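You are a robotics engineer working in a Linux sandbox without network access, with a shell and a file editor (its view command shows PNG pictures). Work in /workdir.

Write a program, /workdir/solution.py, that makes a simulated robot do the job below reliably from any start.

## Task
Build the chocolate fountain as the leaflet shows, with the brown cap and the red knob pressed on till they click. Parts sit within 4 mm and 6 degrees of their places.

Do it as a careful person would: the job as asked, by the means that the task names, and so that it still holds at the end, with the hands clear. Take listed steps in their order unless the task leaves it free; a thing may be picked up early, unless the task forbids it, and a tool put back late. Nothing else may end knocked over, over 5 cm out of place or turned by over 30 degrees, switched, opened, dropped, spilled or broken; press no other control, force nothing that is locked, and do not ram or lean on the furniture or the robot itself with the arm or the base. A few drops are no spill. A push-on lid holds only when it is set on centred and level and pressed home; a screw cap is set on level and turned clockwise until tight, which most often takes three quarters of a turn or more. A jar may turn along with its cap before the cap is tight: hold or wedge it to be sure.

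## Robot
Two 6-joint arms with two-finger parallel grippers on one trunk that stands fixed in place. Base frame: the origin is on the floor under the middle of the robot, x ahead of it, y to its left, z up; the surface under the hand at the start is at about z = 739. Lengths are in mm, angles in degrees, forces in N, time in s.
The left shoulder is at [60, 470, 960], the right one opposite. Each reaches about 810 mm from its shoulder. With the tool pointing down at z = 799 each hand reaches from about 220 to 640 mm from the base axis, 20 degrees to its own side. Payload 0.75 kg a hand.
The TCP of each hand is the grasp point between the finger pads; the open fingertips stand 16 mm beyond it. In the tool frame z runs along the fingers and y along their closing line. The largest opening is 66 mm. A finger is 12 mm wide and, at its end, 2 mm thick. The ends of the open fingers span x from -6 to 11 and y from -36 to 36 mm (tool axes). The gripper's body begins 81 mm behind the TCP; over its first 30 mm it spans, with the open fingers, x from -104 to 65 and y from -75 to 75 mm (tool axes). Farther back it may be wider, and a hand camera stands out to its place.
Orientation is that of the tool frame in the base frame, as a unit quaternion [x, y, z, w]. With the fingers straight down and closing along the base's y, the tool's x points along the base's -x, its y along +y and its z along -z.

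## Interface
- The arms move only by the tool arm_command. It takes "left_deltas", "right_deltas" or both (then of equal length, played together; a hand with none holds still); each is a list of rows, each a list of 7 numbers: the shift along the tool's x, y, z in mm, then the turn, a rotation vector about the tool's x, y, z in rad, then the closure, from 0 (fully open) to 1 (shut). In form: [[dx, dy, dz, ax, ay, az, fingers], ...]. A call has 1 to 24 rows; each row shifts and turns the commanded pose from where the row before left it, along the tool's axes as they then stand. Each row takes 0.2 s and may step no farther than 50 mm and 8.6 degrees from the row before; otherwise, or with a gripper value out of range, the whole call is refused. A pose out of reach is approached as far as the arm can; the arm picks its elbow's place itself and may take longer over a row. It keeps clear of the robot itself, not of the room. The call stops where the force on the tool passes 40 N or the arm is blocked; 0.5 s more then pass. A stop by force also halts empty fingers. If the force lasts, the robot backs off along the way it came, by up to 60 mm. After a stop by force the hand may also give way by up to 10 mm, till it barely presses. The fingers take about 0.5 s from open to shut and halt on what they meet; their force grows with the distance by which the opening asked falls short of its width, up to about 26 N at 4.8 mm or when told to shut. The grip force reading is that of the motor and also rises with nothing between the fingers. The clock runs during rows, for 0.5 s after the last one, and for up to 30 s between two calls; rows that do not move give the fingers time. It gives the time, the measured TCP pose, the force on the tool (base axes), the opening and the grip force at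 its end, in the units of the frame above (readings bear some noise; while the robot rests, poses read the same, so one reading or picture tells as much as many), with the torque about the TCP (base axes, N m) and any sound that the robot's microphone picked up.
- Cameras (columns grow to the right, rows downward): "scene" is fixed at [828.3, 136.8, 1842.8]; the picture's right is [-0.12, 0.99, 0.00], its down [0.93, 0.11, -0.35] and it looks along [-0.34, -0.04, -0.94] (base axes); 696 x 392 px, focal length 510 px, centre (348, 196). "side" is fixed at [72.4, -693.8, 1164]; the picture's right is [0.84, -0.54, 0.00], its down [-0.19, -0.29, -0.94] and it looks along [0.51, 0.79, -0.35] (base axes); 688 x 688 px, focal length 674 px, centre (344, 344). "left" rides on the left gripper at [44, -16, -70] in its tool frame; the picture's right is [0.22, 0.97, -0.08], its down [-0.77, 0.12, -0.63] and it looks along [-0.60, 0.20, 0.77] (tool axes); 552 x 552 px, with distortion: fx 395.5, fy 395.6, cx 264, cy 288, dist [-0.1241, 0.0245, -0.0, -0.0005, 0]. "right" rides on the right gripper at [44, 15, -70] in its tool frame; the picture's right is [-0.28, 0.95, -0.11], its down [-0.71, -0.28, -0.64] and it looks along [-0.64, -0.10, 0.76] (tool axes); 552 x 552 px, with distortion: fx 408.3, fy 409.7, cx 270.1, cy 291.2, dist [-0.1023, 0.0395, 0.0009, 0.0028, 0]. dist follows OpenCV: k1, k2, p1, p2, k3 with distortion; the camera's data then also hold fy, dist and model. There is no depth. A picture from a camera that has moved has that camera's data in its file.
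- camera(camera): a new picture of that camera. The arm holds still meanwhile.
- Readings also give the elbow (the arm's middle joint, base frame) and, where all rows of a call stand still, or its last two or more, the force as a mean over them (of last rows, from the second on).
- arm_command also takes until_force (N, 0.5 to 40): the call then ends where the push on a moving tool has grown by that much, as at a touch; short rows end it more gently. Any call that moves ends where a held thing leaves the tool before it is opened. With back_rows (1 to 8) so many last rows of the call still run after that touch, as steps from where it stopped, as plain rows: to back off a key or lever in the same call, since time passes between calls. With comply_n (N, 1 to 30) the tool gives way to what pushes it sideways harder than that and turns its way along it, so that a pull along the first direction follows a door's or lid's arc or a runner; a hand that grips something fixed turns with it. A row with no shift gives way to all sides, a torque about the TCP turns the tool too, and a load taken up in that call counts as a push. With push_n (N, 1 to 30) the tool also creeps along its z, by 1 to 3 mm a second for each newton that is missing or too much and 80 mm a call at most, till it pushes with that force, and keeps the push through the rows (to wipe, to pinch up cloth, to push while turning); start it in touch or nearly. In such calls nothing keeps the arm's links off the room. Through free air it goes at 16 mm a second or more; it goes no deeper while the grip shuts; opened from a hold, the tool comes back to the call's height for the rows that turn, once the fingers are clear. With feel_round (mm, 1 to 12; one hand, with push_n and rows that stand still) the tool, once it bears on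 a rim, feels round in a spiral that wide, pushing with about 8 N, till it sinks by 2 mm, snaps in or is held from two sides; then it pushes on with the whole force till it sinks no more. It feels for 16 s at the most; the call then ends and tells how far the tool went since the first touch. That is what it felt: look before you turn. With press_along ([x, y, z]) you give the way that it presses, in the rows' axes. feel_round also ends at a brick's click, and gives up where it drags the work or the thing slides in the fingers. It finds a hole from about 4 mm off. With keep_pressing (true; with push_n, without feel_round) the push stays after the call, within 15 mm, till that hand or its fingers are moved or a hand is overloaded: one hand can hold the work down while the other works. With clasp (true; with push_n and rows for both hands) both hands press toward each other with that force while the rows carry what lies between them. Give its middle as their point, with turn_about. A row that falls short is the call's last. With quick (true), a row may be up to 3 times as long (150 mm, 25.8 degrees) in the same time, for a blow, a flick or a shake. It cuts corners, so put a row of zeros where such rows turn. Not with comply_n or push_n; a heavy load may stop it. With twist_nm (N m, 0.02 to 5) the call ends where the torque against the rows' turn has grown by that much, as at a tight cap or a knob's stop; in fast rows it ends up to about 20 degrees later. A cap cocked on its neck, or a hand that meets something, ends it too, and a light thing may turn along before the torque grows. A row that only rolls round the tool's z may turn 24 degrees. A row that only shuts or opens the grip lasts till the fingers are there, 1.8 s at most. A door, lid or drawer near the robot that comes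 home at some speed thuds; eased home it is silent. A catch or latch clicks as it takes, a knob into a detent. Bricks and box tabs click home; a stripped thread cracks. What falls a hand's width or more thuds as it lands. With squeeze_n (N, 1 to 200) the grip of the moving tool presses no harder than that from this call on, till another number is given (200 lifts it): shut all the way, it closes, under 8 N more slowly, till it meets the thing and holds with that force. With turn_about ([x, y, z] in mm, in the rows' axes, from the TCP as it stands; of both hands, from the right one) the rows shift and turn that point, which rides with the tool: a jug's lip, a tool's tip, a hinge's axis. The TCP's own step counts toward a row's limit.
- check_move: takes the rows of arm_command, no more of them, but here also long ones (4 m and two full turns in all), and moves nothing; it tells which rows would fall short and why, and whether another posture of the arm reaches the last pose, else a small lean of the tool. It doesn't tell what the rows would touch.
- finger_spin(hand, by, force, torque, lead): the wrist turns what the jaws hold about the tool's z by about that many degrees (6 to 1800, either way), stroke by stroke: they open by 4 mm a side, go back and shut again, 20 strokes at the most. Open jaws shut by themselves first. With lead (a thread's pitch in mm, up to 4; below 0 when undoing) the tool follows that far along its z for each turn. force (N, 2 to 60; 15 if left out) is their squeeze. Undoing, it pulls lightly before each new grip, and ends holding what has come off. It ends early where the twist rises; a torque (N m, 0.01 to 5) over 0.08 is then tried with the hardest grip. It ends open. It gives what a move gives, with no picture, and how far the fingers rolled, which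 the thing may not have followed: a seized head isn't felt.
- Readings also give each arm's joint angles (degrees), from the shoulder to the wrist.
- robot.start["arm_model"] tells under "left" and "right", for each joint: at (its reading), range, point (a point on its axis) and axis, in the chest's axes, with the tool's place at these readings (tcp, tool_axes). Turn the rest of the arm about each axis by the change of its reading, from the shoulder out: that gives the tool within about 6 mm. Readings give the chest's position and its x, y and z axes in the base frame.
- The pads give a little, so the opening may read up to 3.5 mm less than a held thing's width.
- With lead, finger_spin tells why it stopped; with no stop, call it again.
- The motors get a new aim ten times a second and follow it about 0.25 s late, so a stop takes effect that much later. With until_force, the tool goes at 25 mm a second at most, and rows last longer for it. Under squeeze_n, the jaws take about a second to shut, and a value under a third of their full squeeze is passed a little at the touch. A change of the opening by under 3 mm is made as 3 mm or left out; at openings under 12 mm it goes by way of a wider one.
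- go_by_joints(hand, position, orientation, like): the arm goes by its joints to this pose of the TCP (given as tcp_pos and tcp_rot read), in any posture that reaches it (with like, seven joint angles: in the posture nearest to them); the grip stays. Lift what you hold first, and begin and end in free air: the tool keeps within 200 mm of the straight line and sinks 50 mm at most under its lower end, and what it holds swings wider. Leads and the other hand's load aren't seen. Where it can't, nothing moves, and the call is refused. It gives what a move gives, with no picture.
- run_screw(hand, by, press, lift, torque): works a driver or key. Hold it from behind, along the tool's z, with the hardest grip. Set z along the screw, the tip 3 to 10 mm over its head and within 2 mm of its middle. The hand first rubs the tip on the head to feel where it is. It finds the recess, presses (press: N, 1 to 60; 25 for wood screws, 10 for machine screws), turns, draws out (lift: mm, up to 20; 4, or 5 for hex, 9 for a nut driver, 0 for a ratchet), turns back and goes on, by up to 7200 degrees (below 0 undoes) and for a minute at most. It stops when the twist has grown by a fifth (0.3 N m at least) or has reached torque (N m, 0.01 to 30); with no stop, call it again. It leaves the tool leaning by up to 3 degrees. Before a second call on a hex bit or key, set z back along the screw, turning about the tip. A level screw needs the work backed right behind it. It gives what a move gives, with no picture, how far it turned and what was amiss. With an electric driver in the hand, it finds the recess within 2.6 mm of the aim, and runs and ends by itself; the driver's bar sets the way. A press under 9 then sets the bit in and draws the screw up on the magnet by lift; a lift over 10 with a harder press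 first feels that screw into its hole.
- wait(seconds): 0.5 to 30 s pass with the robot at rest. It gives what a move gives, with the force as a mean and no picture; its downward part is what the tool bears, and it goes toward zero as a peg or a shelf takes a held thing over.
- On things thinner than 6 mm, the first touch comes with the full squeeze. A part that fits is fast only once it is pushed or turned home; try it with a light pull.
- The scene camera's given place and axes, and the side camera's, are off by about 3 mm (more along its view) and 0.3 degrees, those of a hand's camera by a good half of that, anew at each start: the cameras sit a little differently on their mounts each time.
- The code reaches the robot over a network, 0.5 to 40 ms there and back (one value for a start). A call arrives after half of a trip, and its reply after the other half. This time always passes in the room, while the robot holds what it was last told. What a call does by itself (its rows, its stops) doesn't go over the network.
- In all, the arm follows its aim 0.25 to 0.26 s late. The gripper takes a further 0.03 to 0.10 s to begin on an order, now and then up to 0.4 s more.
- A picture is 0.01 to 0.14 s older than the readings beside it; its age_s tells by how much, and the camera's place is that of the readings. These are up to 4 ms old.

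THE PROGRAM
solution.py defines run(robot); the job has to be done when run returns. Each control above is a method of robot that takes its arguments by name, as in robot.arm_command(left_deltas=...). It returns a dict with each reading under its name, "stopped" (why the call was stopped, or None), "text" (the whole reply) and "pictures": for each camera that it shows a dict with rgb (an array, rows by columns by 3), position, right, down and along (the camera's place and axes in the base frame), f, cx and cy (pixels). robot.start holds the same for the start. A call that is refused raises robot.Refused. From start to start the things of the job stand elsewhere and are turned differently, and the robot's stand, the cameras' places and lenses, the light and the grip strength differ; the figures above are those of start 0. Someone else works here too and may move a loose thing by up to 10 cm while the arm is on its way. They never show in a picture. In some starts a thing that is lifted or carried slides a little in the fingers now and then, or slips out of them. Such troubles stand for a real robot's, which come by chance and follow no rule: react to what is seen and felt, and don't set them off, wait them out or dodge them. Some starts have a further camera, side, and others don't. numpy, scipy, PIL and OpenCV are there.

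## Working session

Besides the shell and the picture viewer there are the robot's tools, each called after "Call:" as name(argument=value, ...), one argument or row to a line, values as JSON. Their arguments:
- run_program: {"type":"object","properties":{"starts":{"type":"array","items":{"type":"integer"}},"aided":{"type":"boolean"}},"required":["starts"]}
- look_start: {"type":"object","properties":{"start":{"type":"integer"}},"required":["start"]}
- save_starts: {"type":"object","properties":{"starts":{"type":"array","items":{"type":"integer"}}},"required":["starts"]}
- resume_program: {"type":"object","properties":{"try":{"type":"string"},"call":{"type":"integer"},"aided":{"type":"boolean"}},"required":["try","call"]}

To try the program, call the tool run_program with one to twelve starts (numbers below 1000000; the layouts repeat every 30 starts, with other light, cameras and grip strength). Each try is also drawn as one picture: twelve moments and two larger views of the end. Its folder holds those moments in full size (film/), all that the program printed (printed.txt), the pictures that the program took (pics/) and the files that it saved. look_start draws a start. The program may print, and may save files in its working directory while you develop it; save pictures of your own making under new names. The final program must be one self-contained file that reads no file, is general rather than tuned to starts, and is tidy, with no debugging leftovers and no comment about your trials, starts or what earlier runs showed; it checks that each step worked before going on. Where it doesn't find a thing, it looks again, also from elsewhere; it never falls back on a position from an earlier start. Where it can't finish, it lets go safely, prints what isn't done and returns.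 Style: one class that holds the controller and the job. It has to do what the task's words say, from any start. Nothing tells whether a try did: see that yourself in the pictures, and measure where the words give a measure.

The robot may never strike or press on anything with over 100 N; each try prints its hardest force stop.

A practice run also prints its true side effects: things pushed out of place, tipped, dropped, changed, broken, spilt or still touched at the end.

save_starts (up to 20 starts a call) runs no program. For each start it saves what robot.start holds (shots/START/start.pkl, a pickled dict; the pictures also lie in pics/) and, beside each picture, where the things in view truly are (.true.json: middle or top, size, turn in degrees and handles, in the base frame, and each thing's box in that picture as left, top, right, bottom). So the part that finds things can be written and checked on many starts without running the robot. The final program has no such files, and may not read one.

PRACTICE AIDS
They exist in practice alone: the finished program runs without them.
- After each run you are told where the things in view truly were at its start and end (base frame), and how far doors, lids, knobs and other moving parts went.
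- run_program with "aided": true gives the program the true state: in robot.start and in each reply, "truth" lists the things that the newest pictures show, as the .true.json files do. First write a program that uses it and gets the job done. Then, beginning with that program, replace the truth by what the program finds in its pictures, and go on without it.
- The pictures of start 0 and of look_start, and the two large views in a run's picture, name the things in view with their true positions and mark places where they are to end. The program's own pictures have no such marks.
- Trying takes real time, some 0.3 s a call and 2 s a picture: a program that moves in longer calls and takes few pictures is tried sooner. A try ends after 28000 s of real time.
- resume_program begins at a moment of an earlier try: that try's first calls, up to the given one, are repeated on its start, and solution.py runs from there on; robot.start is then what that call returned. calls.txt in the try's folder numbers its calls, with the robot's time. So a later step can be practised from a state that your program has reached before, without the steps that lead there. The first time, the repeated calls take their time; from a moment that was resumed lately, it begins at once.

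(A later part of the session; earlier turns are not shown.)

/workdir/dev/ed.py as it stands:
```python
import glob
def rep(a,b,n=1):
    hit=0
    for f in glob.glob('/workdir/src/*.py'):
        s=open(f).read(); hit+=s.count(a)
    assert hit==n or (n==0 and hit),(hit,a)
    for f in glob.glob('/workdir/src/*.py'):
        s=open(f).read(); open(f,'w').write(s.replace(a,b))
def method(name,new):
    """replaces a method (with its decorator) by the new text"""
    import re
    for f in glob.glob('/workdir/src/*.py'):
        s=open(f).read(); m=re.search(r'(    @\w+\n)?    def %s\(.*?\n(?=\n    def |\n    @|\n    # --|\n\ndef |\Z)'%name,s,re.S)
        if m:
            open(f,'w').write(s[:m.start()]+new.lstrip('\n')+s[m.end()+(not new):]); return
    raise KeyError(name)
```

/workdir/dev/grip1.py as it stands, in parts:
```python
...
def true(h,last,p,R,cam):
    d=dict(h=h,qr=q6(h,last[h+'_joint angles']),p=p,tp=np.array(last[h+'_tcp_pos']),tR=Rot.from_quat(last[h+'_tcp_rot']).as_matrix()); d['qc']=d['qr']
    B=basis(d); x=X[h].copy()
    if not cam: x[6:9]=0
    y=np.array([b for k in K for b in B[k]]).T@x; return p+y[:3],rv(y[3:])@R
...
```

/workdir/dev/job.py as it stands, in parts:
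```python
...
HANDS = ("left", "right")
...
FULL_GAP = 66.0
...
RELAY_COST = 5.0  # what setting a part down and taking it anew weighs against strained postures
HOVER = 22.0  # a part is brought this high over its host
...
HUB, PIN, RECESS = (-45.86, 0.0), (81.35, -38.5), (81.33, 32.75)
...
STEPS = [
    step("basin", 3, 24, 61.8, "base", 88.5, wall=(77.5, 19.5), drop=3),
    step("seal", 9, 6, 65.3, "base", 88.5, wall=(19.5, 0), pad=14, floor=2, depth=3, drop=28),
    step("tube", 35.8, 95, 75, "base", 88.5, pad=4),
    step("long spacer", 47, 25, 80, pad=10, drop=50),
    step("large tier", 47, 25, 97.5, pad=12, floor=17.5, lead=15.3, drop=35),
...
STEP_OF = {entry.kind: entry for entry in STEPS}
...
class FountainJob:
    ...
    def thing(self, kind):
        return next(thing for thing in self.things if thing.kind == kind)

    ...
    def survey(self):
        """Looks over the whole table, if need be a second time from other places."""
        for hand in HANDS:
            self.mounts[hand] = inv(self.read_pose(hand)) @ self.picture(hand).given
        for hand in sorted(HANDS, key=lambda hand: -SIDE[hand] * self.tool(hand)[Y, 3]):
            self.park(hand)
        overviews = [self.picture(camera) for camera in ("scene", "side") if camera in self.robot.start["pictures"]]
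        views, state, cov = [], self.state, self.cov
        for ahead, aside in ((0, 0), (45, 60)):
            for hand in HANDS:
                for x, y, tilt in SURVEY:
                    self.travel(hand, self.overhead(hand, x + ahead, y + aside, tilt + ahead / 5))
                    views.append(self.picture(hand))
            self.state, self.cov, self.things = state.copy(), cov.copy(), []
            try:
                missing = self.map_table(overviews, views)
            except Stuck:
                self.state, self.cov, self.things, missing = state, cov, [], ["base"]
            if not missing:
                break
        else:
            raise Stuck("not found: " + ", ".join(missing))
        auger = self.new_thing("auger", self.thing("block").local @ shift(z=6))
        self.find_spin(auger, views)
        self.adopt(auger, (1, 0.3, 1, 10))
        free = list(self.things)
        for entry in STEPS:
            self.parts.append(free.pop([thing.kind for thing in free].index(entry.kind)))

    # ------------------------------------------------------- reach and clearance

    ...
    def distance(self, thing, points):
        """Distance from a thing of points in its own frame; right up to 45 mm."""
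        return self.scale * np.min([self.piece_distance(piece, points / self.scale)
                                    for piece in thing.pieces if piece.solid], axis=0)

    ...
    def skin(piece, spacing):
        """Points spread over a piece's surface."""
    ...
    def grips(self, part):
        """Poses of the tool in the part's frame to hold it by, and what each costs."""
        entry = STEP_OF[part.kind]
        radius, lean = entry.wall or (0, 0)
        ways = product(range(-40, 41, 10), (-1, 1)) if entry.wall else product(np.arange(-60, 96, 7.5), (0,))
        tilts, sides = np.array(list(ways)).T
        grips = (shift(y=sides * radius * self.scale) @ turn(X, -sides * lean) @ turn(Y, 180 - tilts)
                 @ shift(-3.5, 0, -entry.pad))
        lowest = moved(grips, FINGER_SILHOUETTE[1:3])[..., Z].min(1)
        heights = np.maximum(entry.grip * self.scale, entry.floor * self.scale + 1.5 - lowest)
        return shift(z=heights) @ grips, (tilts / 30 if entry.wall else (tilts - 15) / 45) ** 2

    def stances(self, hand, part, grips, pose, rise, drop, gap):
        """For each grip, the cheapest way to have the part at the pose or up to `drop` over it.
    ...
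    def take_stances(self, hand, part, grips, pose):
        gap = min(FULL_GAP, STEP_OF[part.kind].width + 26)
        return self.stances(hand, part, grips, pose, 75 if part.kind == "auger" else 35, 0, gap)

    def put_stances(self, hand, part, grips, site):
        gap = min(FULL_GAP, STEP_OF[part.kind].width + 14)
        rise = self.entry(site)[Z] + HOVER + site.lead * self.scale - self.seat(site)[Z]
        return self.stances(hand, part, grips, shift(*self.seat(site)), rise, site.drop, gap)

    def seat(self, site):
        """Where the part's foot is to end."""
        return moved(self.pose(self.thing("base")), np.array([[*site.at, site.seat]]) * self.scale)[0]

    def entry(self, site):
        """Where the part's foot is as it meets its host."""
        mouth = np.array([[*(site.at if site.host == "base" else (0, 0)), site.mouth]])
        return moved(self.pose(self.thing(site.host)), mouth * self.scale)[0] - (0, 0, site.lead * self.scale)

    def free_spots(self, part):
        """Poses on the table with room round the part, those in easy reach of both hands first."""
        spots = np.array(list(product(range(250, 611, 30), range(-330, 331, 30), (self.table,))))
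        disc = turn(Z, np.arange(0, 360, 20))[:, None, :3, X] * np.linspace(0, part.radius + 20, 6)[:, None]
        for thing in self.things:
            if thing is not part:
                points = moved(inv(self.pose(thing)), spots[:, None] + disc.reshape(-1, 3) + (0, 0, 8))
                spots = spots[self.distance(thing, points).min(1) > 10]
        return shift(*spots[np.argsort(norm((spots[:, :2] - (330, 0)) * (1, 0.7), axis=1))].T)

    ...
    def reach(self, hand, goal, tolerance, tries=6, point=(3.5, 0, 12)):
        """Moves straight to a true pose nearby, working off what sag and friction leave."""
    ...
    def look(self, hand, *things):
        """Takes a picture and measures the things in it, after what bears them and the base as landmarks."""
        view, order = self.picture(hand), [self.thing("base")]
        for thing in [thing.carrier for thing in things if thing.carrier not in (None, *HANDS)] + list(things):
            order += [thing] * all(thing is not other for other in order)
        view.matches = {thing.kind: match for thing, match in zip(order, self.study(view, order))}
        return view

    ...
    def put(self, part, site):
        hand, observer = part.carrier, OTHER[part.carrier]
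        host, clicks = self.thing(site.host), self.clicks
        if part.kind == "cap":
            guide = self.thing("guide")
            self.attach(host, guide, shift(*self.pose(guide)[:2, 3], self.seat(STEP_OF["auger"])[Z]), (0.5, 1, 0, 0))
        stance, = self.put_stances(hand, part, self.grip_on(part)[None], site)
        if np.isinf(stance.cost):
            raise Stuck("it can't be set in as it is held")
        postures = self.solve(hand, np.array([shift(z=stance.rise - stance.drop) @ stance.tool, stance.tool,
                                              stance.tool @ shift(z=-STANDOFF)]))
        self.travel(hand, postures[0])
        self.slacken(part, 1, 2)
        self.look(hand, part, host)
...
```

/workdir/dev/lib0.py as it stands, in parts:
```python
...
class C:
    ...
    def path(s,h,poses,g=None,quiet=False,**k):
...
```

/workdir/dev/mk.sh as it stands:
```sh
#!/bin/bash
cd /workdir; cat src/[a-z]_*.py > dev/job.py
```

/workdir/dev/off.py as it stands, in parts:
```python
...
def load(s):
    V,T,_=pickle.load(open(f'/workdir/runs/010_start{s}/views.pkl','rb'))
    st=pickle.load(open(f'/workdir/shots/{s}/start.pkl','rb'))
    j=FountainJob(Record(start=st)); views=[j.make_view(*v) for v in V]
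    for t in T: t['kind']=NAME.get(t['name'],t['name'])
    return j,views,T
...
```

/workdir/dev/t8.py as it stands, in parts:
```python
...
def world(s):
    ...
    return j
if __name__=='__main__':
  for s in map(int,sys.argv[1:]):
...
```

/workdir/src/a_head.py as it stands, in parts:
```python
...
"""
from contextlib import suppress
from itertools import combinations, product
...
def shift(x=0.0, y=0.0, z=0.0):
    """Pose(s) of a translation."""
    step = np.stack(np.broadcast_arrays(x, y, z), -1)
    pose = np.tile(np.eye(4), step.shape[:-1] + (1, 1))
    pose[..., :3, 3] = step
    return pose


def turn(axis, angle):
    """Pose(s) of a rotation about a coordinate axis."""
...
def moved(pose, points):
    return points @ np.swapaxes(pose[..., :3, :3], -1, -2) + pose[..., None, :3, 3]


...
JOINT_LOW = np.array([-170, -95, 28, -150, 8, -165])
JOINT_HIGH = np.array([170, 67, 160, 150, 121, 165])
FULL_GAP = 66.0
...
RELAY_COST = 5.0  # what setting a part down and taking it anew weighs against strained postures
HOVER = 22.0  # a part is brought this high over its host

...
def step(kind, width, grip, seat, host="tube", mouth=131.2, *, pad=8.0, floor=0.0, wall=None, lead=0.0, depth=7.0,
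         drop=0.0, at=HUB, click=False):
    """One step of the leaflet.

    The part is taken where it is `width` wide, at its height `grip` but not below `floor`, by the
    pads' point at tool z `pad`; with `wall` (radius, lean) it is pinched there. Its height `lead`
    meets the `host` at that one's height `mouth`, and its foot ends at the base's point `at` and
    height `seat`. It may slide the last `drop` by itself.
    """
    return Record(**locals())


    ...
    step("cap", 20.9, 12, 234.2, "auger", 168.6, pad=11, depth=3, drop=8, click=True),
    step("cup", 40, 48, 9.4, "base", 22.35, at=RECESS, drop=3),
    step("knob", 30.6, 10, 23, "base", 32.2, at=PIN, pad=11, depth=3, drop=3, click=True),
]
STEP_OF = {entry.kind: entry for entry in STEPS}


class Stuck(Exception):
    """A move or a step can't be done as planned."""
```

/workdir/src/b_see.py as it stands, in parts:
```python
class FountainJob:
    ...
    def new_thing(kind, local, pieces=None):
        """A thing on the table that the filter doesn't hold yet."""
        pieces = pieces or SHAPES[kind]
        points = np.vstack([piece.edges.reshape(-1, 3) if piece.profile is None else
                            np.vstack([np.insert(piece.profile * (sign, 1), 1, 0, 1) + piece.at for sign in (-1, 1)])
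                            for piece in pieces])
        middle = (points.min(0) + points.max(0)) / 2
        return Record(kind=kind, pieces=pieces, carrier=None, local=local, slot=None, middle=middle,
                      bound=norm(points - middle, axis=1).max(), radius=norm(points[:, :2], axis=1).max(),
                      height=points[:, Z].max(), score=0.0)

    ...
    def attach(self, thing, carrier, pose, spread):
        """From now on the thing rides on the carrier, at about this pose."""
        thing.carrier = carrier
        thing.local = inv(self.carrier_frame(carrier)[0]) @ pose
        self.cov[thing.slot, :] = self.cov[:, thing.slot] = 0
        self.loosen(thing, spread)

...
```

```bash
cd /workdir; cut -c1-170 runs/030_start24/log.txt | grep -v "REACH\|-> reach" | tail -58
```

```text
   #49 t59 l 1r [538.3 156.2 775.6] F [-5.1  5.2  1.3] gap 0.0 25.9   
   #50 t59 l 1r [540.  154.4 777.7] F [-5.8  4.8  1.9] gap 0.0 25.5   
   #51 t60 l 1r [540.2 154.3 777.9] F [-6.1  4.7  1.2] gap 0.0 25.6   
   #52 t61 l 1r [539.4 154.  778.1] F [-6.5  4.7  1.2] gap 0.0 25.8   
   #53 t62 l 1r [539.4 154.  778.1] F [-5.5  5.1  1.7] gap 0.0 25.7   
   #54 look l: base -
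BASE 0 [([464.0, 127.0, 792.0], -1.0, 0)] [464.7 125.  746. ] -1.2765928136069458 [-5.5, 5.1, 1.7] [539.2 155.5 774.5]
   #55 t63 l 4r [535.4 164.1 778.1] F [ 7.2 -7.7 -2.6] gap 0.0 25.7   
   #56 t64 l 1r [534.3 166.1 780.2] F [ 7.8 -8.2 -2.6] gap 0.0 25.9   
   #57 t64 l 1r [534.2 166.1 780.2] F [ 6.9 -9.3 -2.1] gap 0.0 25.4   
   #58 look l: base -
BASE 5 [([464.0, 127.0, 792.0], -1.0, 0)] [464.7 125.  746. ] -1.2765928136069458 [6.9, -9.3, -2.1] [534.4 168.1 776.8]
   #59 t66 l 2r [530.9 175.4 783.9] F [  8.9 -11.1  -0.5] gap 0.0 25.8   
   #60 t66 l 2r [529.8 178.4 784.7] F [  9.9 -12.3   2.7] gap 0.0 26.0   
   #61 t68 l 3r [529.9 178.4 784.7] F [ 0.  -8.3 11.7] gap 0.0 26.1   
   #62 look l: base -
BASE 10 [([463.0, 131.0, 792.0], 2.0, 0)] [464.7 125.  746. ] -1.2765928136069458 [0.0, -8.3, 11.7] [530.3 180.5 781.4]
   #63 t69 l 4r [525.7 189.2 784.9] F [  8.4 -15.1   8.1] gap 0.0 25.4   
   #64 t70 l 2r [524.5 191.6 785. ] F [  8.3 -18.7  11.8] gap 0.0 25.7   
   #65 t71 l 3r [524.5 191.6 785. ] F [  2.5 -15.6  19.6] gap 0.0 25.4   
   #66 look l: base 0.81 sh0.14 sp80 su2 [-4.  11.9 -0.3] [0.1 0.1]
BASE 15 [([461.0, 139.0, 792.0], 5.0, 0)] [460.8 137.  745.8] 5.135645864713568 [2.5, -15.6, 19.6] [524.9 193.9 781.9]
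   #67 t73 l 4r [519.  202.5 784.8] F [  8.8 -23.   19. ] gap 0.0 25.9   
   #68 t74 l 2r [517.7 205.  784.6] F [ 11.9 -26.9  21.5] gap 0.0 25.7   
   #69 t75 l 3r [517.9 204.6 784.8] F [1.4 0.2 0.2] gap 0.0 25.9  stopped in row 3 (left hand): the arm was blocked (hand on something outside); the commanded pose is now
   #70 look l: base -
BASE 20 [([459.0, 147.0, 792.0], 10.0, 0)] [460.8 137.  745.8] 5.135645864713568 [1.4, 0.2, 0.2] [518.4 206.9 781.7]
   #71 t77 l 4r [510.3 215.9 787.6] F [ 3.3 -4.6  0.3] gap 0.0 25.5   
   #72 t78 l 3r [510.2 216.4 787.5] F [-1.3 -5.  11.3] gap 0.0 26.2   
   #73 t79 l 2r [510.1 216.6 787.2] F [ 0.2 -7.5 17.4] gap 0.0 26.1   
   #74 look l: base -
BASE 25 [([459.0, 148.0, 792.0], 10.0, 0)] [460.8 137.  745.8] 5.135645864713568 [0.2, -7.5, 17.4] [510.7 219.  784.2]
   #75 t80 l 4r [498.3 267.8 765.6] F [ 1.2 -0.7  1. ] gap 0.0 26.0   
   #76 t82 l 4r [492.  240.5 766.1] F [ 3.1 -1.5 -2.6] gap 0.0 25.5   
   #77 t82 l 2r [497.1 240.2 775.8] F [ 0.3  0.7 -2.9] gap 0.0 25.6   
   #78 look l: base -
BASE 30 [([459.0, 148.0, 792.0], 10.0, 0)] [460.8 137.  745.8] 5.135645864713568 [0.3, 0.7, -2.9] [497.6 242.7 772.7]
   #79 t84 l 2r [491.9 249.5 780.1] F [ 4.  -3.5 -2.3] gap 0.0 25.6   
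   #80 t84 l 1r [487.9 250.9 777.1] F [ 4.9 -4.  -2.7] gap 0.0 25.7   
   #81 look l: base -
BASE 35 [([459.0, 148.0, 792.0], 10.0, 0)] [460.8 137.  745.8] 5.135645864713568 [4.9, -4.0, -2.7] [488.6 253.5 774.1]
   #82 t85 l 2r [476.6 259.6 778.7] F [ 5.2 -1.8 -3.6] gap 0.0 25.5   
   #83 t86 l 1r [476.5 262.6 778.1] F [ 4.7 -2.3 -3.1] gap 0.0 25.8   
   #84 look l: base -
BASE 40 [([459.0, 148.0, 792.0], 10.0, 0)] [460.8 137.  745.8] 5.135645864713568 [4.7, -2.3, -3.1] [477.3 265.3 775.2]
   #85 t87 l 2r [466.  271.7 778.7] F [ 5.1 -3.4 -2.7] gap 0.0 25.8   
   #86 t88 l 1r [465.5 272.  778.7] F [ 4.  -2.8 -1. ] gap 0.0 26.1   
   #87 look l: base -
BASE 45 [([459.0, 148.0, 792.0], 10.0, 0)] [460.8 137.  745.8] 5.135645864713568 [4.0, -2.8, -1.0] [466.6 274.9 775.9]
   #88 t89 l 2r [451.5 279.6 778.8] F [ 5.2 -2.5 -0.8] gap 0.0 25.8   
   #89 look l: base -
BASE 50 [([459.0, 148.0, 792.0], 10.0, 0)] [460.8 137.  745.8] 5.135645864713568 [5.2, -2.5, -0.8] [452.6 282.5 776. ]
   #90 t90 l 2r [452.8 278.  776.7] F [-3.7  2.1  2. ] gap 0.0 25.5   
   #91 t91 l 1r [454.8 275.  778. ] F [-4.1  0.9  3.2] gap 0.0 25.8   
   #92 t93 l 8r [450.8 277.7 835.6] F [ 0.5 -1.1 -2.4] gap 0.0 25.8   
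   #93 look l: base -
BASE 0 [([459.0, 148.0, 792.0], 10.0, 0)] [460.8 137.  745.8] 5.135645864713568 [0.5, -1.1, -2.4] [451.2 279.  832.9]
END calls 93 t 92.7
```

```bash
cd /workdir; export OMP_NUM_THREADS=1; ls tmp/map*.pkl | tr '\n' ' '; cat > dev/t22.py <<'E'
from t8 import *
for s in map(int,sys.argv[1:]):
    j=world(s); free=list(j.things); parts=[free.pop([t.kind for t in free].index(e.kind)) for e in STEPS]; B=j.thing('base')
    for p,e in zip(parts,STEPS): j.attach(p,B,shift(*j.seat(e)),(1,1,1,0))
    L=B.local; l=j.thing('leaflet'); print(s,'yaw',np.degrees(np.arctan2(L[1,0],L[0,0])).round(),'hub',j.seat(STEPS[0])[:2].round(),'cup',j.seat(STEPS[13])[:2].round(),'knob',j.seat(STEPS[14])[:2].round(),'leaflet',np.unique(moved(l.local,l.pieces[0].edges.reshape(-1,3)).round(),axis=0)[:4].tolist())
    def c(i):
        g,c=j.grips(parts[i]); return min(min(x.cost+k for x,k in zip(j.put_stances(h,parts[i],g,STEPS[i]),c)) for h in HANDS)
    out=''
    for a in (90,135,180,225,270):
        B.local=shift(*turn(Z,a)[:3,0]*42)@L; out+='  dir%d: %.0f/%.0f'%(a,c(13),c(14))
    print(out); out=''
    for a in (-22,-15,15,22):
        B.local=L@shift(-110)@turn(Z,a)@shift(110); out+='  rot%d: %.0f/%.0f'%(a,c(13),c(14))
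    print(out,flush=True)
E
cd dev; python t22.py 1 21 24 29
```

```text
tmp/map0.pkl tmp/map1.pkl tmp/map12.pkl tmp/map16.pkl tmp/map2.pkl tmp/map21.pkl tmp/map26.pkl tmp/map28.pkl tmp/map5.pkl tmp/map9.pkl 1 yaw 66.0 hub [534. -68.] cup [555.  59.] knob [619.  30.] leaflet [[681.0, 140.0, 0.0], [722.0, -273.0, 0.0], [844.0, 156.0, 282.0], [885.0, -257.0, 282.0]]
  dir90: 0/inf  dir135: 0/inf  dir180: 0/inf  dir225: 0/inf  dir270: 0/inf
  rot-22: 1/inf  rot-15: 1/inf  rot15: 0/3  rot22: 0/1
21 yaw -35.0 hub [506. 137.] cup [631.  90.] knob [589.  31.] leaflet [[726.0, -189.0, 0.0], [735.0, 247.0, 0.0], [899.0, -192.0, 296.0], [907.0, 243.0, 296.0]]
  dir90: inf/inf  dir135: inf/3  dir180: inf/1  dir225: inf/1  dir270: inf/2
  rot-22: 2/0  rot-15: inf/1  rot15: inf/inf  rot22: inf/infTraceback (most recent call last):
  File "/workdir/dev/t22.py", line 5, in <module>
    L=B.local; l=j.thing('leaflet'); print(s,'yaw',np.degrees(np.arctan2(L[1,0],L[0,0])).round(),'hub',j.seat(STEPS[0])[:2].round(),'cup',j.seat(STEPS[13])[:2].round(),'knob',j.seat(STEPS[14])[:2].round(),'leaflet',np.unique(moved(l.local,l.pieces[0].edges.reshape(-1,3)).round(),axis=0)[:4].tolist())
                 ~~~~~~~^^^^^^^^^^^
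  File "/workdir/dev/job.py", line 871, in thing
    return next(thing for thing in self.things if thing.kind == kind)
StopIteration
```

```bash
cd /workdir; export OMP_NUM_THREADS=1; cat > dev/t22.py <<'E'
from t8 import *
for s in map(int,sys.argv[1:]):
    j=world(s); free=list(j.things); parts=[free.pop([t.kind for t in free].index(e.kind)) for e in STEPS]; B=j.thing('base')
    for p,e in zip(parts,STEPS): j.attach(p,B,shift(*j.seat(e)),(1,1,1,0))
    j.attach(parts[13],None,shift(900,900),(1,1,1,0))
    L=B.local; print(s,'yaw',np.degrees(np.arctan2(L[1,0],L[0,0])).round(),'hub',j.seat(STEPS[0])[:2].round(),'cup',j.seat(STEPS[13])[:2].round(),'knob',j.seat(STEPS[14])[:2].round())
    def c(i):
        g,c=j.grips(parts[i]); return min(min(x.cost+k for x,k in zip(j.put_stances(h,parts[i],g,STEPS[i]),c)) for h in HANDS)
    out='  none %.0f/%.0f'%(c(13),c(14))
    for a in (90,135,180,225,270):
        B.local=shift(*turn(Z,a)[:3,0]*42)@L; out+='  dir%d: %.0f/%.0f'%(a,c(13),c(14))
    print(out); out=''
    for a in (-22,-15,15,22):
        B.local=L@shift(-110)@turn(Z,a)@shift(110); out+='  rot%d: %.0f/%.0f'%(a,c(13),c(14))
    print(out,flush=True)
E
cd dev; python t22.py 1 21 24 29; cd ..; python - <<'E'
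import json,glob
for s in range(30):
    T={}
    for f in glob.glob(f'/workdir/shots/{s}/pics/*.true.json'):
        for t in json.load(open(f))['things']: T[t['name']]=t
    print(s,T['fountain base']['centre'][:2],T['fountain base']['yaw'],'auger',T['white auger']['centre'][:2],end=' | ' if s%2==0 else '\n')
E
```

```text
1 yaw 66.0 hub [534. -68.] cup [555.  59.] knob [619.  30.]
  none 0/3  dir90: 0/1  dir135: 0/1  dir180: 0/1  dir225: 0/2  dir270: 0/6
  rot-22: 1/inf  rot-15: 1/inf  rot15: 0/1  rot22: 0/0
21 yaw -35.0 hub [506. 137.] cup [631.  90.] knob [589.  31.]
  none inf/3  dir90: inf/inf  dir135: inf/3  dir180: inf/1  dir225: inf/1  dir270: inf/2
  rot-22: 2/0  rot-15: inf/1  rot15: inf/inf  rot22: inf/inf
24 yaw -1.0 hub [418. 128.] cup [545. 158.] knob [544.  87.]
  none 0/inf  dir90: 0/7  dir135: 0/4  dir180: 0/4  dir225: 0/4  dir270: 0/5
  rot-22: 4/1  rot-15: 2/2  rot15: 0/3  rot22: 0/2
29 yaw 5.0 hub [400. 125.] cup [528. 170.] knob [534.  97.]
  none 0/5  dir90: 0/2  dir135: 0/1  dir180: 0/1  dir225: 0/4  dir270: 0/7
  rot-22: 1/1  rot-15: 1/2  rot15: 0/1  rot22: 0/1
0 [491.0, 108.0] -77.0 auger [534.0, 313.0] | 1 [552.0, -27.0] 66.0 auger [692.0, 198.0]
2 [463.0, -12.0] -180.0 auger [559.0, 159.0] | 3 [450.0, 20.0] -78.0 auger [580.0, 182.0]
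4 [485.0, -34.0] -88.0 auger [556.0, 208.0] | 5 [460.0, -32.0] -80.0 auger [732.0, 416.0]
6 [473.0, -55.0] -97.0 auger [560.0, 152.0] | 7 [486.0, -23.0] -101.0 auger [609.0, 217.0]
8 [473.0, -53.0] -99.0 auger [634.0, 158.0] | 9 [531.0, 30.0] -100.0 auger [743.0, 386.0]
10 [427.0, 14.0] -90.0 auger [795.0, 403.0] | 11 [477.0, 47.0] 102.0 auger [602.0, 263.0]
12 [448.0, 117.0] -91.0 auger [551.0, 295.0] | 13 [542.0, -5.0] -113.0 auger [711.0, 342.0]
14 [473.0, 31.0] -88.0 auger [514.0, 280.0] | 15 [465.0, -46.0] -97.0 auger [763.0, 257.0]
16 [571.0, -44.0] -94.0 auger [554.0, 286.0] | 17 [485.0, 55.0] -88.0 auger [568.0, 254.0]
18 [477.0, -14.0] -82.0 auger [532.0, 213.0] | 19 [406.0, 114.0] -64.0 auger [473.0, 328.0]
20 [483.0, 70.0] -92.0 auger [641.0, 294.0] | 21 [544.0, 110.0] -35.0 auger [501.0, 521.0]
22 [445.0, 7.0] -101.0 auger [535.0, 294.0] | 23 [500.0, 44.0] -103.0 auger [621.0, 316.0]
24 [464.0, 127.0] -1.0 auger [528.0, 334.0] | 25 [480.0, -15.0] -77.0 auger [628.0, 413.0]
26 [526.0, -97.0] 118.0 auger [665.0, 116.0] | 27 [402.0, -50.0] 164.0 auger [577.0, 352.0]
28 [436.0, 138.0] -77.0 auger [513.0, 402.0] | 29 [447.0, 129.0] 5.0 auger [497.0, 342.0]
```

```bash
cd /workdir; cp -r src tmp/src_c4; cat > tmp/e1.py <<'E'
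import sys; sys.path.insert(0,'/workdir/dev')
from ed import *
rep("from contextlib import suppress","from contextlib import contextmanager, suppress")
rep("JOINT_HIGH = np.array([170, 67, 160, 150, 121, 165])","JOINT_HIGH = np.array([170, 69.5, 160, 150, 121, 165])")
rep("Record(kind=kind, pieces=pieces, carrier=None, local=local, slot=None, middle=middle,","Thing(kind=kind, pieces=pieces, carrier=None, local=local, slot=None, middle=middle,")
rep("""                      bound=norm(points - middle, axis=1).max(), radius=norm(points[:, :2], axis=1).max(),
                      height=points[:, Z].max(), score=0.0)""","""                     bound=norm(points - middle, axis=1).max(), radius=norm(points[:, :2], axis=1).max(),
                     height=points[:, Z].max(), score=0.0)""")
rep('''class Stuck(Exception):''','''class Thing(Record):
    """A thing in the room, told from others by identity."""

    __eq__, __ne__, __hash__ = object.__eq__, object.__ne__, object.__hash__


class Stuck(Exception):''')
rep("""    height `seat`. It may slide the last `drop` by itself.""","""    height `seat`. It is threaded once it is `depth` past the mouth, and may slide the last `drop` by itself.""")
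rep("STEP_OF = {entry.kind: entry for entry in STEPS}\n","SPINDLE = step(\"base\", 28.7, 74, 0, floor=62)\n")
rep('''step("cup", 40, 48, 9.4, "base", 22.35, at=RECESS, drop=3)''','''step("cup", 40, 55, 9.4, "base", 22.35, at=RECESS, drop=6)''')
rep("""            self.parts.append(free.pop([thing.kind for thing in free].index(entry.kind)))""","""            self.parts.append(free.pop([thing.kind for thing in free].index(entry.kind)))
            self.parts[-1].step = entry
        self.thing("base").step = SPINDLE""")
rep('self.seat(STEP_OF["auger"])','self.seat(host.step)')
rep("STEP_OF[part.kind]","part.step",0)
method("plan",'''
    @contextmanager
    def supposing(self, moves):
        """For planning, has the things stand at other poses for a while; moves are (thing, pose)."""
        before = [(thing, thing.carrier, thing.local) for thing, _ in moves]
        for thing, pose in moves:
            thing.carrier, thing.local = None, shift(z=-self.table) @ pose
        try:
            yield
        finally:
            for thing, carrier, local in before:
                thing.carrier, thing.local = carrier, local

    def built_up_to(self, part):
        return self.supposing([(other, shift(*self.seat(other.step))) for other in self.parts[:self.parts.index(part)]])

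    def plan(self, part, early=False):
        """The cheapest way to get the part to its site: its cost, the stance to take it in and perhaps a spot.

        On a spot the part waits to be taken anew. One that is taken early, before its turn, needs one.
        """
        grips, costs = self.grips(part)

        def cheapest(takes, puts):
            return min(((cost + take.cost + put.cost, take) for cost, take, put in zip(np.tile(costs, 2), takes, puts)),
                       key=lambda option: option[0])

        def at(pose):
            return [stance for hand in HANDS for stance in self.take_stances(hand, part, grips, pose)]

        takes = at(self.pose(part))
        with self.built_up_to(part):
            puts = [stance for hand in HANDS for stance in self.put_stances(hand, part, grips)]
        best = (np.inf, None, None) if early else (*cheapest(takes, puts), None)
        least = RELAY_COST + min(take.cost for take in takes) + min(put.cost for put in puts)
        for count, spot in enumerate(self.free_spots(part)[:60]):
            if best[0] <= least + 1 + count / 3:
                break
            first, take = cheapest(takes, at(spot))
            with self.built_up_to(part):
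                second = cheapest(at(spot), puts)[0] if np.isfinite(first) else 0
            best = min(best, (RELAY_COST + first + second, take, spot), key=lambda option: option[0])
        return best

    def burden(self):
        """The strain of setting in the parts that come once the tower stands."""
        total = self.plan(self.thing("auger"))[0]
        for part in self.parts[-3:]:
            with self.built_up_to(part):
                total += min(stance.cost for hand in HANDS for stance in self.put_stances(hand, part, self.grips(part)[0]))
        return total

    def arrange(self):
        """Orders the two parts of the last step, and gives a place for the base at which all sites are in reach."""
        base, orders, options = self.thing("base"), (self.parts, self.parts[:-2] + self.parts[:-3:-1]), []
        for offset in [np.zeros(3), *turn(Z, np.arange(90, 271, 30))[:, :3, X] * BASE_SHIFT]:
            place = shift(*offset) @ self.pose(base)
            for swapped, self.parts in enumerate(orders):
                with self.supposing([(base, place)]):
                    options.append((self.burden() + 3 * swapped + 8 * offset.any(), self.parts, place))
            if min(option[0] for option in options) < 10:
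                break
        _, self.parts, place = min(options, key=lambda option: option[0])
        return place
''')
method("put_stances",'''
    def put_stances(self, hand, part, grips):
        site, gap = part.step, min(FULL_GAP, part.step.width + 14)
        rise = self.entry(site)[Z] + HOVER + site.lead * self.scale - self.seat(site)[Z]
        return self.stances(hand, part, grips, shift(*self.seat(site)), rise, site.drop, gap)
''')
rep('''        """Poses on the table with room round the part, those in easy reach of both hands first."""
''','''        """Poses to stand the part at with room round it, those in easy reach of both hands first."""
        if part.kind == "auger":
            return self.pose(self.thing("block")) @ shift(z=[6])
''')
rep("HOVER = 22.0","BASE_SHIFT = 42.0  # how far the base is drawn aside if a site is out of reach\nHOVER = 22.0")
rep("""            order += [thing] * all(thing is not other for other in order)""","""            order += [thing] * (thing not in order)""")
E
python tmp/e1.py; dev/mk.sh; cat > dev/t8b.py <<'E'
from t8 import *
def full(s):
    j=world(s); free=list(j.things)
    for e in STEPS:
        if e.kind in [t.kind for t in free]: j.parts.append(free.pop([t.kind for t in free].index(e.kind))); j.parts[-1].step=e
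    j.thing('base').step=SPINDLE
    return j
if __name__=='__main__':
  for s in map(int,sys.argv[1:]):
    j=full(s); t0=time.time(); B=j.thing('base'); b0=j.burden(); P=j.arrange(); out='%2d burden %.1f'%(s,b0)
    d=P[:2,3]-j.pose(B)[:2,3]; j.attach(B,None,P,(1,0,0,0))
    if d.any() or j.parts[-1].kind=='cup': out+=' shift %s last %s -> %.1f'%(d.round(),j.parts[-1].kind,j.burden())
    print(out,'%.0fs'%(time.time()-t0),flush=True)
E
cd dev; export OMP_NUM_THREADS=1; (python t8b.py $(seq 0 2 29) > ../tmp/o1 & python t8b.py $(seq 1 2 29) > ../tmp/o2; wait); sort -n ../tmp/o1 ../tmp/o2
```

```text
 0 burden 0.4 3s
 1 burden inf shift [0. 0.] last cup -> 4.5 2s
 2 burden 1.7 3s
 3 burden 0.3 3s
 4 burden 1.3 3s
 5 burden 0.6 3s
 6 burden 1.4 3s
 7 burden 1.1 2s
 8 burden 1.3 2s
 9 burden 1.1 2s
10 burden 2.5 3s
11 burden 1.5 3s
12 burden 0.2 5s
13 burden 1.9 2s
14 burden 0.5 3s
15 burden 2.4 3s
16 burden 2.8 2s
17 burden 0.4 3s
18 burden 1.0 3s
19 burden 0.2 5s
20 burden 0.4 3s
21 burden inf 11s
22 burden 0.6 4s
23 burden 0.8 2s
24 burden inf shift [-36. -21.] last knob -> 2.0 19s
25 burden 0.9 3s
26 burden inf shift [-36.  21.] last knob -> 4.7 17s
27 burden 1.8 4s
28 burden 0.2 5s
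29 burden inf shift [0. 0.] last cup -> 2.9 6s
```

```bash
cd /workdir/dev; export OMP_NUM_THREADS=1; cat > t23.py <<'E'
from t8b import *
j=full(21); B=j.thing('base'); cup=j.thing('cup'); knob=j.thing('knob'); A=j.thing('auger')
for r in (42,47,60,80):
  for a in (150,180,200,220,240,270):
    with j.supposing([(B,shift(*turn(Z,a)[:3,0]*r)@j.pose(B))]):
        out='%d %d auger %.1f'%(r,a,j.plan(A)[0])
        for p in (cup,knob):
            with j.built_up_to(p):
                for h in HANDS:
                    st=min(j.put_stances(h,p,j.grips(p)[0]),key=lambda s:s.cost); out+=' | %s %s %.1f'%(p.kind,h[0],st.cost)+(' tilt %.0f head %d drop %d'%(np.degrees(np.arctan2(st.grip[0,2],-st.grip[2,2])),st.heading,st.drop) if st.cost<99 else '')
        print(out,flush=True)
E
python t23.py
```

```text
42 150 auger 0.1 | cup l inf | cup r inf | knob l inf | knob r 1.0 tilt -45 head -120 drop 3
42 180 auger 0.1 | cup l inf | cup r inf | knob l inf | knob r 0.7 tilt 45 head 70 drop 3
42 200 auger 0.1 | cup l inf | cup r inf | knob l inf | knob r 0.5 tilt 45 head 70 drop 3
42 220 auger 0.2 | cup l inf | cup r inf | knob l inf | knob r 0.5 tilt 45 head 70 drop 3
42 240 auger 0.5 | cup l inf | cup r inf | knob l inf | knob r 0.5 tilt 45 head 70 drop 3
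42 270 auger 0.6 | cup l inf | cup r inf | knob l inf | knob r 0.6 tilt -45 head -120 drop 3
47 150 auger 0.1 | cup l inf | cup r inf | knob l inf | knob r 0.9 tilt -45 head -120 drop 3
47 180 auger 0.1 | cup l inf | cup r inf | knob l inf | knob r 0.5 tilt 45 head 70 drop 3
47 200 auger 0.1 | cup l inf | cup r inf | knob l inf | knob r 0.5 tilt 45 head 70 drop 3
47 220 auger 0.2 | cup l inf | cup r inf | knob l inf | knob r 0.5 tilt 45 head 70 drop 3
47 240 auger 0.5 | cup l inf | cup r inf | knob l inf | knob r 0.5 tilt 45 head 70 drop 3
47 270 auger 0.6 | cup l inf | cup r inf | knob l inf | knob r 0.6 tilt -45 head -120 drop 3
60 150 auger 0.0 | cup l 3.7 tilt 15 head -70 drop 6 | cup r inf | knob l inf | knob r 0.8 tilt -45 head -120 drop 3
60 180 auger 0.1 | cup l inf | cup r inf | knob l inf | knob r 0.5 tilt 45 head 70 drop 3
60 200 auger 0.1 | cup l inf | cup r inf | knob l inf | knob r 0.5 tilt -38 head -110 drop 3
60 220 auger 0.2 | cup l inf | cup r 4.5 tilt -60 head -110 drop 6 | knob l inf | knob r 0.5 tilt -38 head -110 drop 3
60 240 auger 0.5 | cup l inf | cup r inf | knob l inf | knob r 0.5 tilt -38 head -110 drop 3
60 270 auger 0.8 | cup l inf | cup r inf | knob l inf | knob r 0.6 tilt -45 head -120 drop 3
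80 150 auger 0.0 | cup l 2.5 tilt 15 head -70 drop 6 | cup r inf | knob l inf | knob r 0.7 tilt 53 head 70 drop 3
80 180 auger 0.0 | cup l 3.1 tilt 15 head -70 drop 6 | cup r 4.3 tilt -60 head -110 drop 6 | knob l inf | knob r 0.5 tilt 45 head 70 drop 3
80 200 auger 0.1 | cup l inf | cup r 3.1 tilt -60 head -110 drop 6 | knob l inf | knob r 0.4 tilt 38 head 80 drop 3
80 220 auger 0.1 | cup l inf | cup r 2.7 tilt -60 head -100 drop 6 | knob l inf | knob r 0.4 tilt 38 head 80 drop 3
80 240 auger 0.5 | cup l inf | cup r 3.3 tilt -60 head -110 drop 6 | knob l inf | knob r 0.4 tilt 38 head 80 drop 3
80 270 auger 0.8 | cup l inf | cup r inf | knob l inf | knob r 0.5 tilt 45 head 70 drop 3
```

```bash
cd /workdir/dev; export OMP_NUM_THREADS=1; cat > t23.py <<'E'
from t8b import *
for s,R in ((21,(48,55,65)),(24,(42,)),(26,(42,))):
 j=full(s); B=j.thing('base')
 for r in R:
  for a in range(90,271,15 if s==21 else 30):
    with j.supposing([(B,shift(*turn(Z,a)[:3,0]*r)@j.pose(B))]):
        near=[(t.kind,round(j.distance(B,moved(inv(j.pose(B))@j.pose(t),j.skin(t.pieces[0],8))).min())) for t in j.things if t is not B]
        b=j.burden()
        if b<99: print(s,r,a,'%.1f'%b,[n for n in near if n[1]<12],flush=True)
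E
python t23.py
```

```text
21 55 135 7.0 [('basin', -10), ('short spacer', -10)]
21 55 150 5.3 [('basin', -10), ('short spacer', -10)]
21 55 165 5.6 [('basin', -9), ('long spacer', -2), ('short spacer', -10)]
21 65 120 9.2 [('basin', -10), ('short spacer', -10)]
21 65 135 5.1 [('basin', -10), ('short spacer', -10)]
21 65 150 4.0 [('basin', -10), ('long spacer', 11), ('short spacer', -10)]
21 65 165 4.0 [('basin', -9), ('long spacer', -5), ('short spacer', -10)]
21 65 180 5.0 [('basin', -1), ('long spacer', -8), ('short spacer', -10), ('knob', 9)]
21 65 195 5.2 [('basin', 7), ('long spacer', -8), ('short spacer', -10), ('knob', -3)]
21 65 210 4.6 [('long spacer', -8), ('short spacer', -1), ('knob', -8)]
21 65 225 4.7 [('long spacer', -8), ('knob', -8)]
21 65 240 5.6 [('long spacer', -8), ('knob', -8)]
24 42 150 2.9 [('basin', 6), ('guide', 0), ('knob', 8)]
24 42 180 2.2 [('guide', -2), ('knob', 3)]
24 42 210 2.0 [('knob', 9)]
24 42 240 2.1 []
24 42 270 2.8 []
26 42 90 5.4 [('basin', 3), ('short spacer', -3)]
26 42 120 5.1 [('basin', -2), ('short spacer', -9)]
26 42 150 4.7 [('basin', 4), ('short spacer', -9)]
26 42 180 5.9 [('short spacer', 2)]
26 42 210 8.7 []
```

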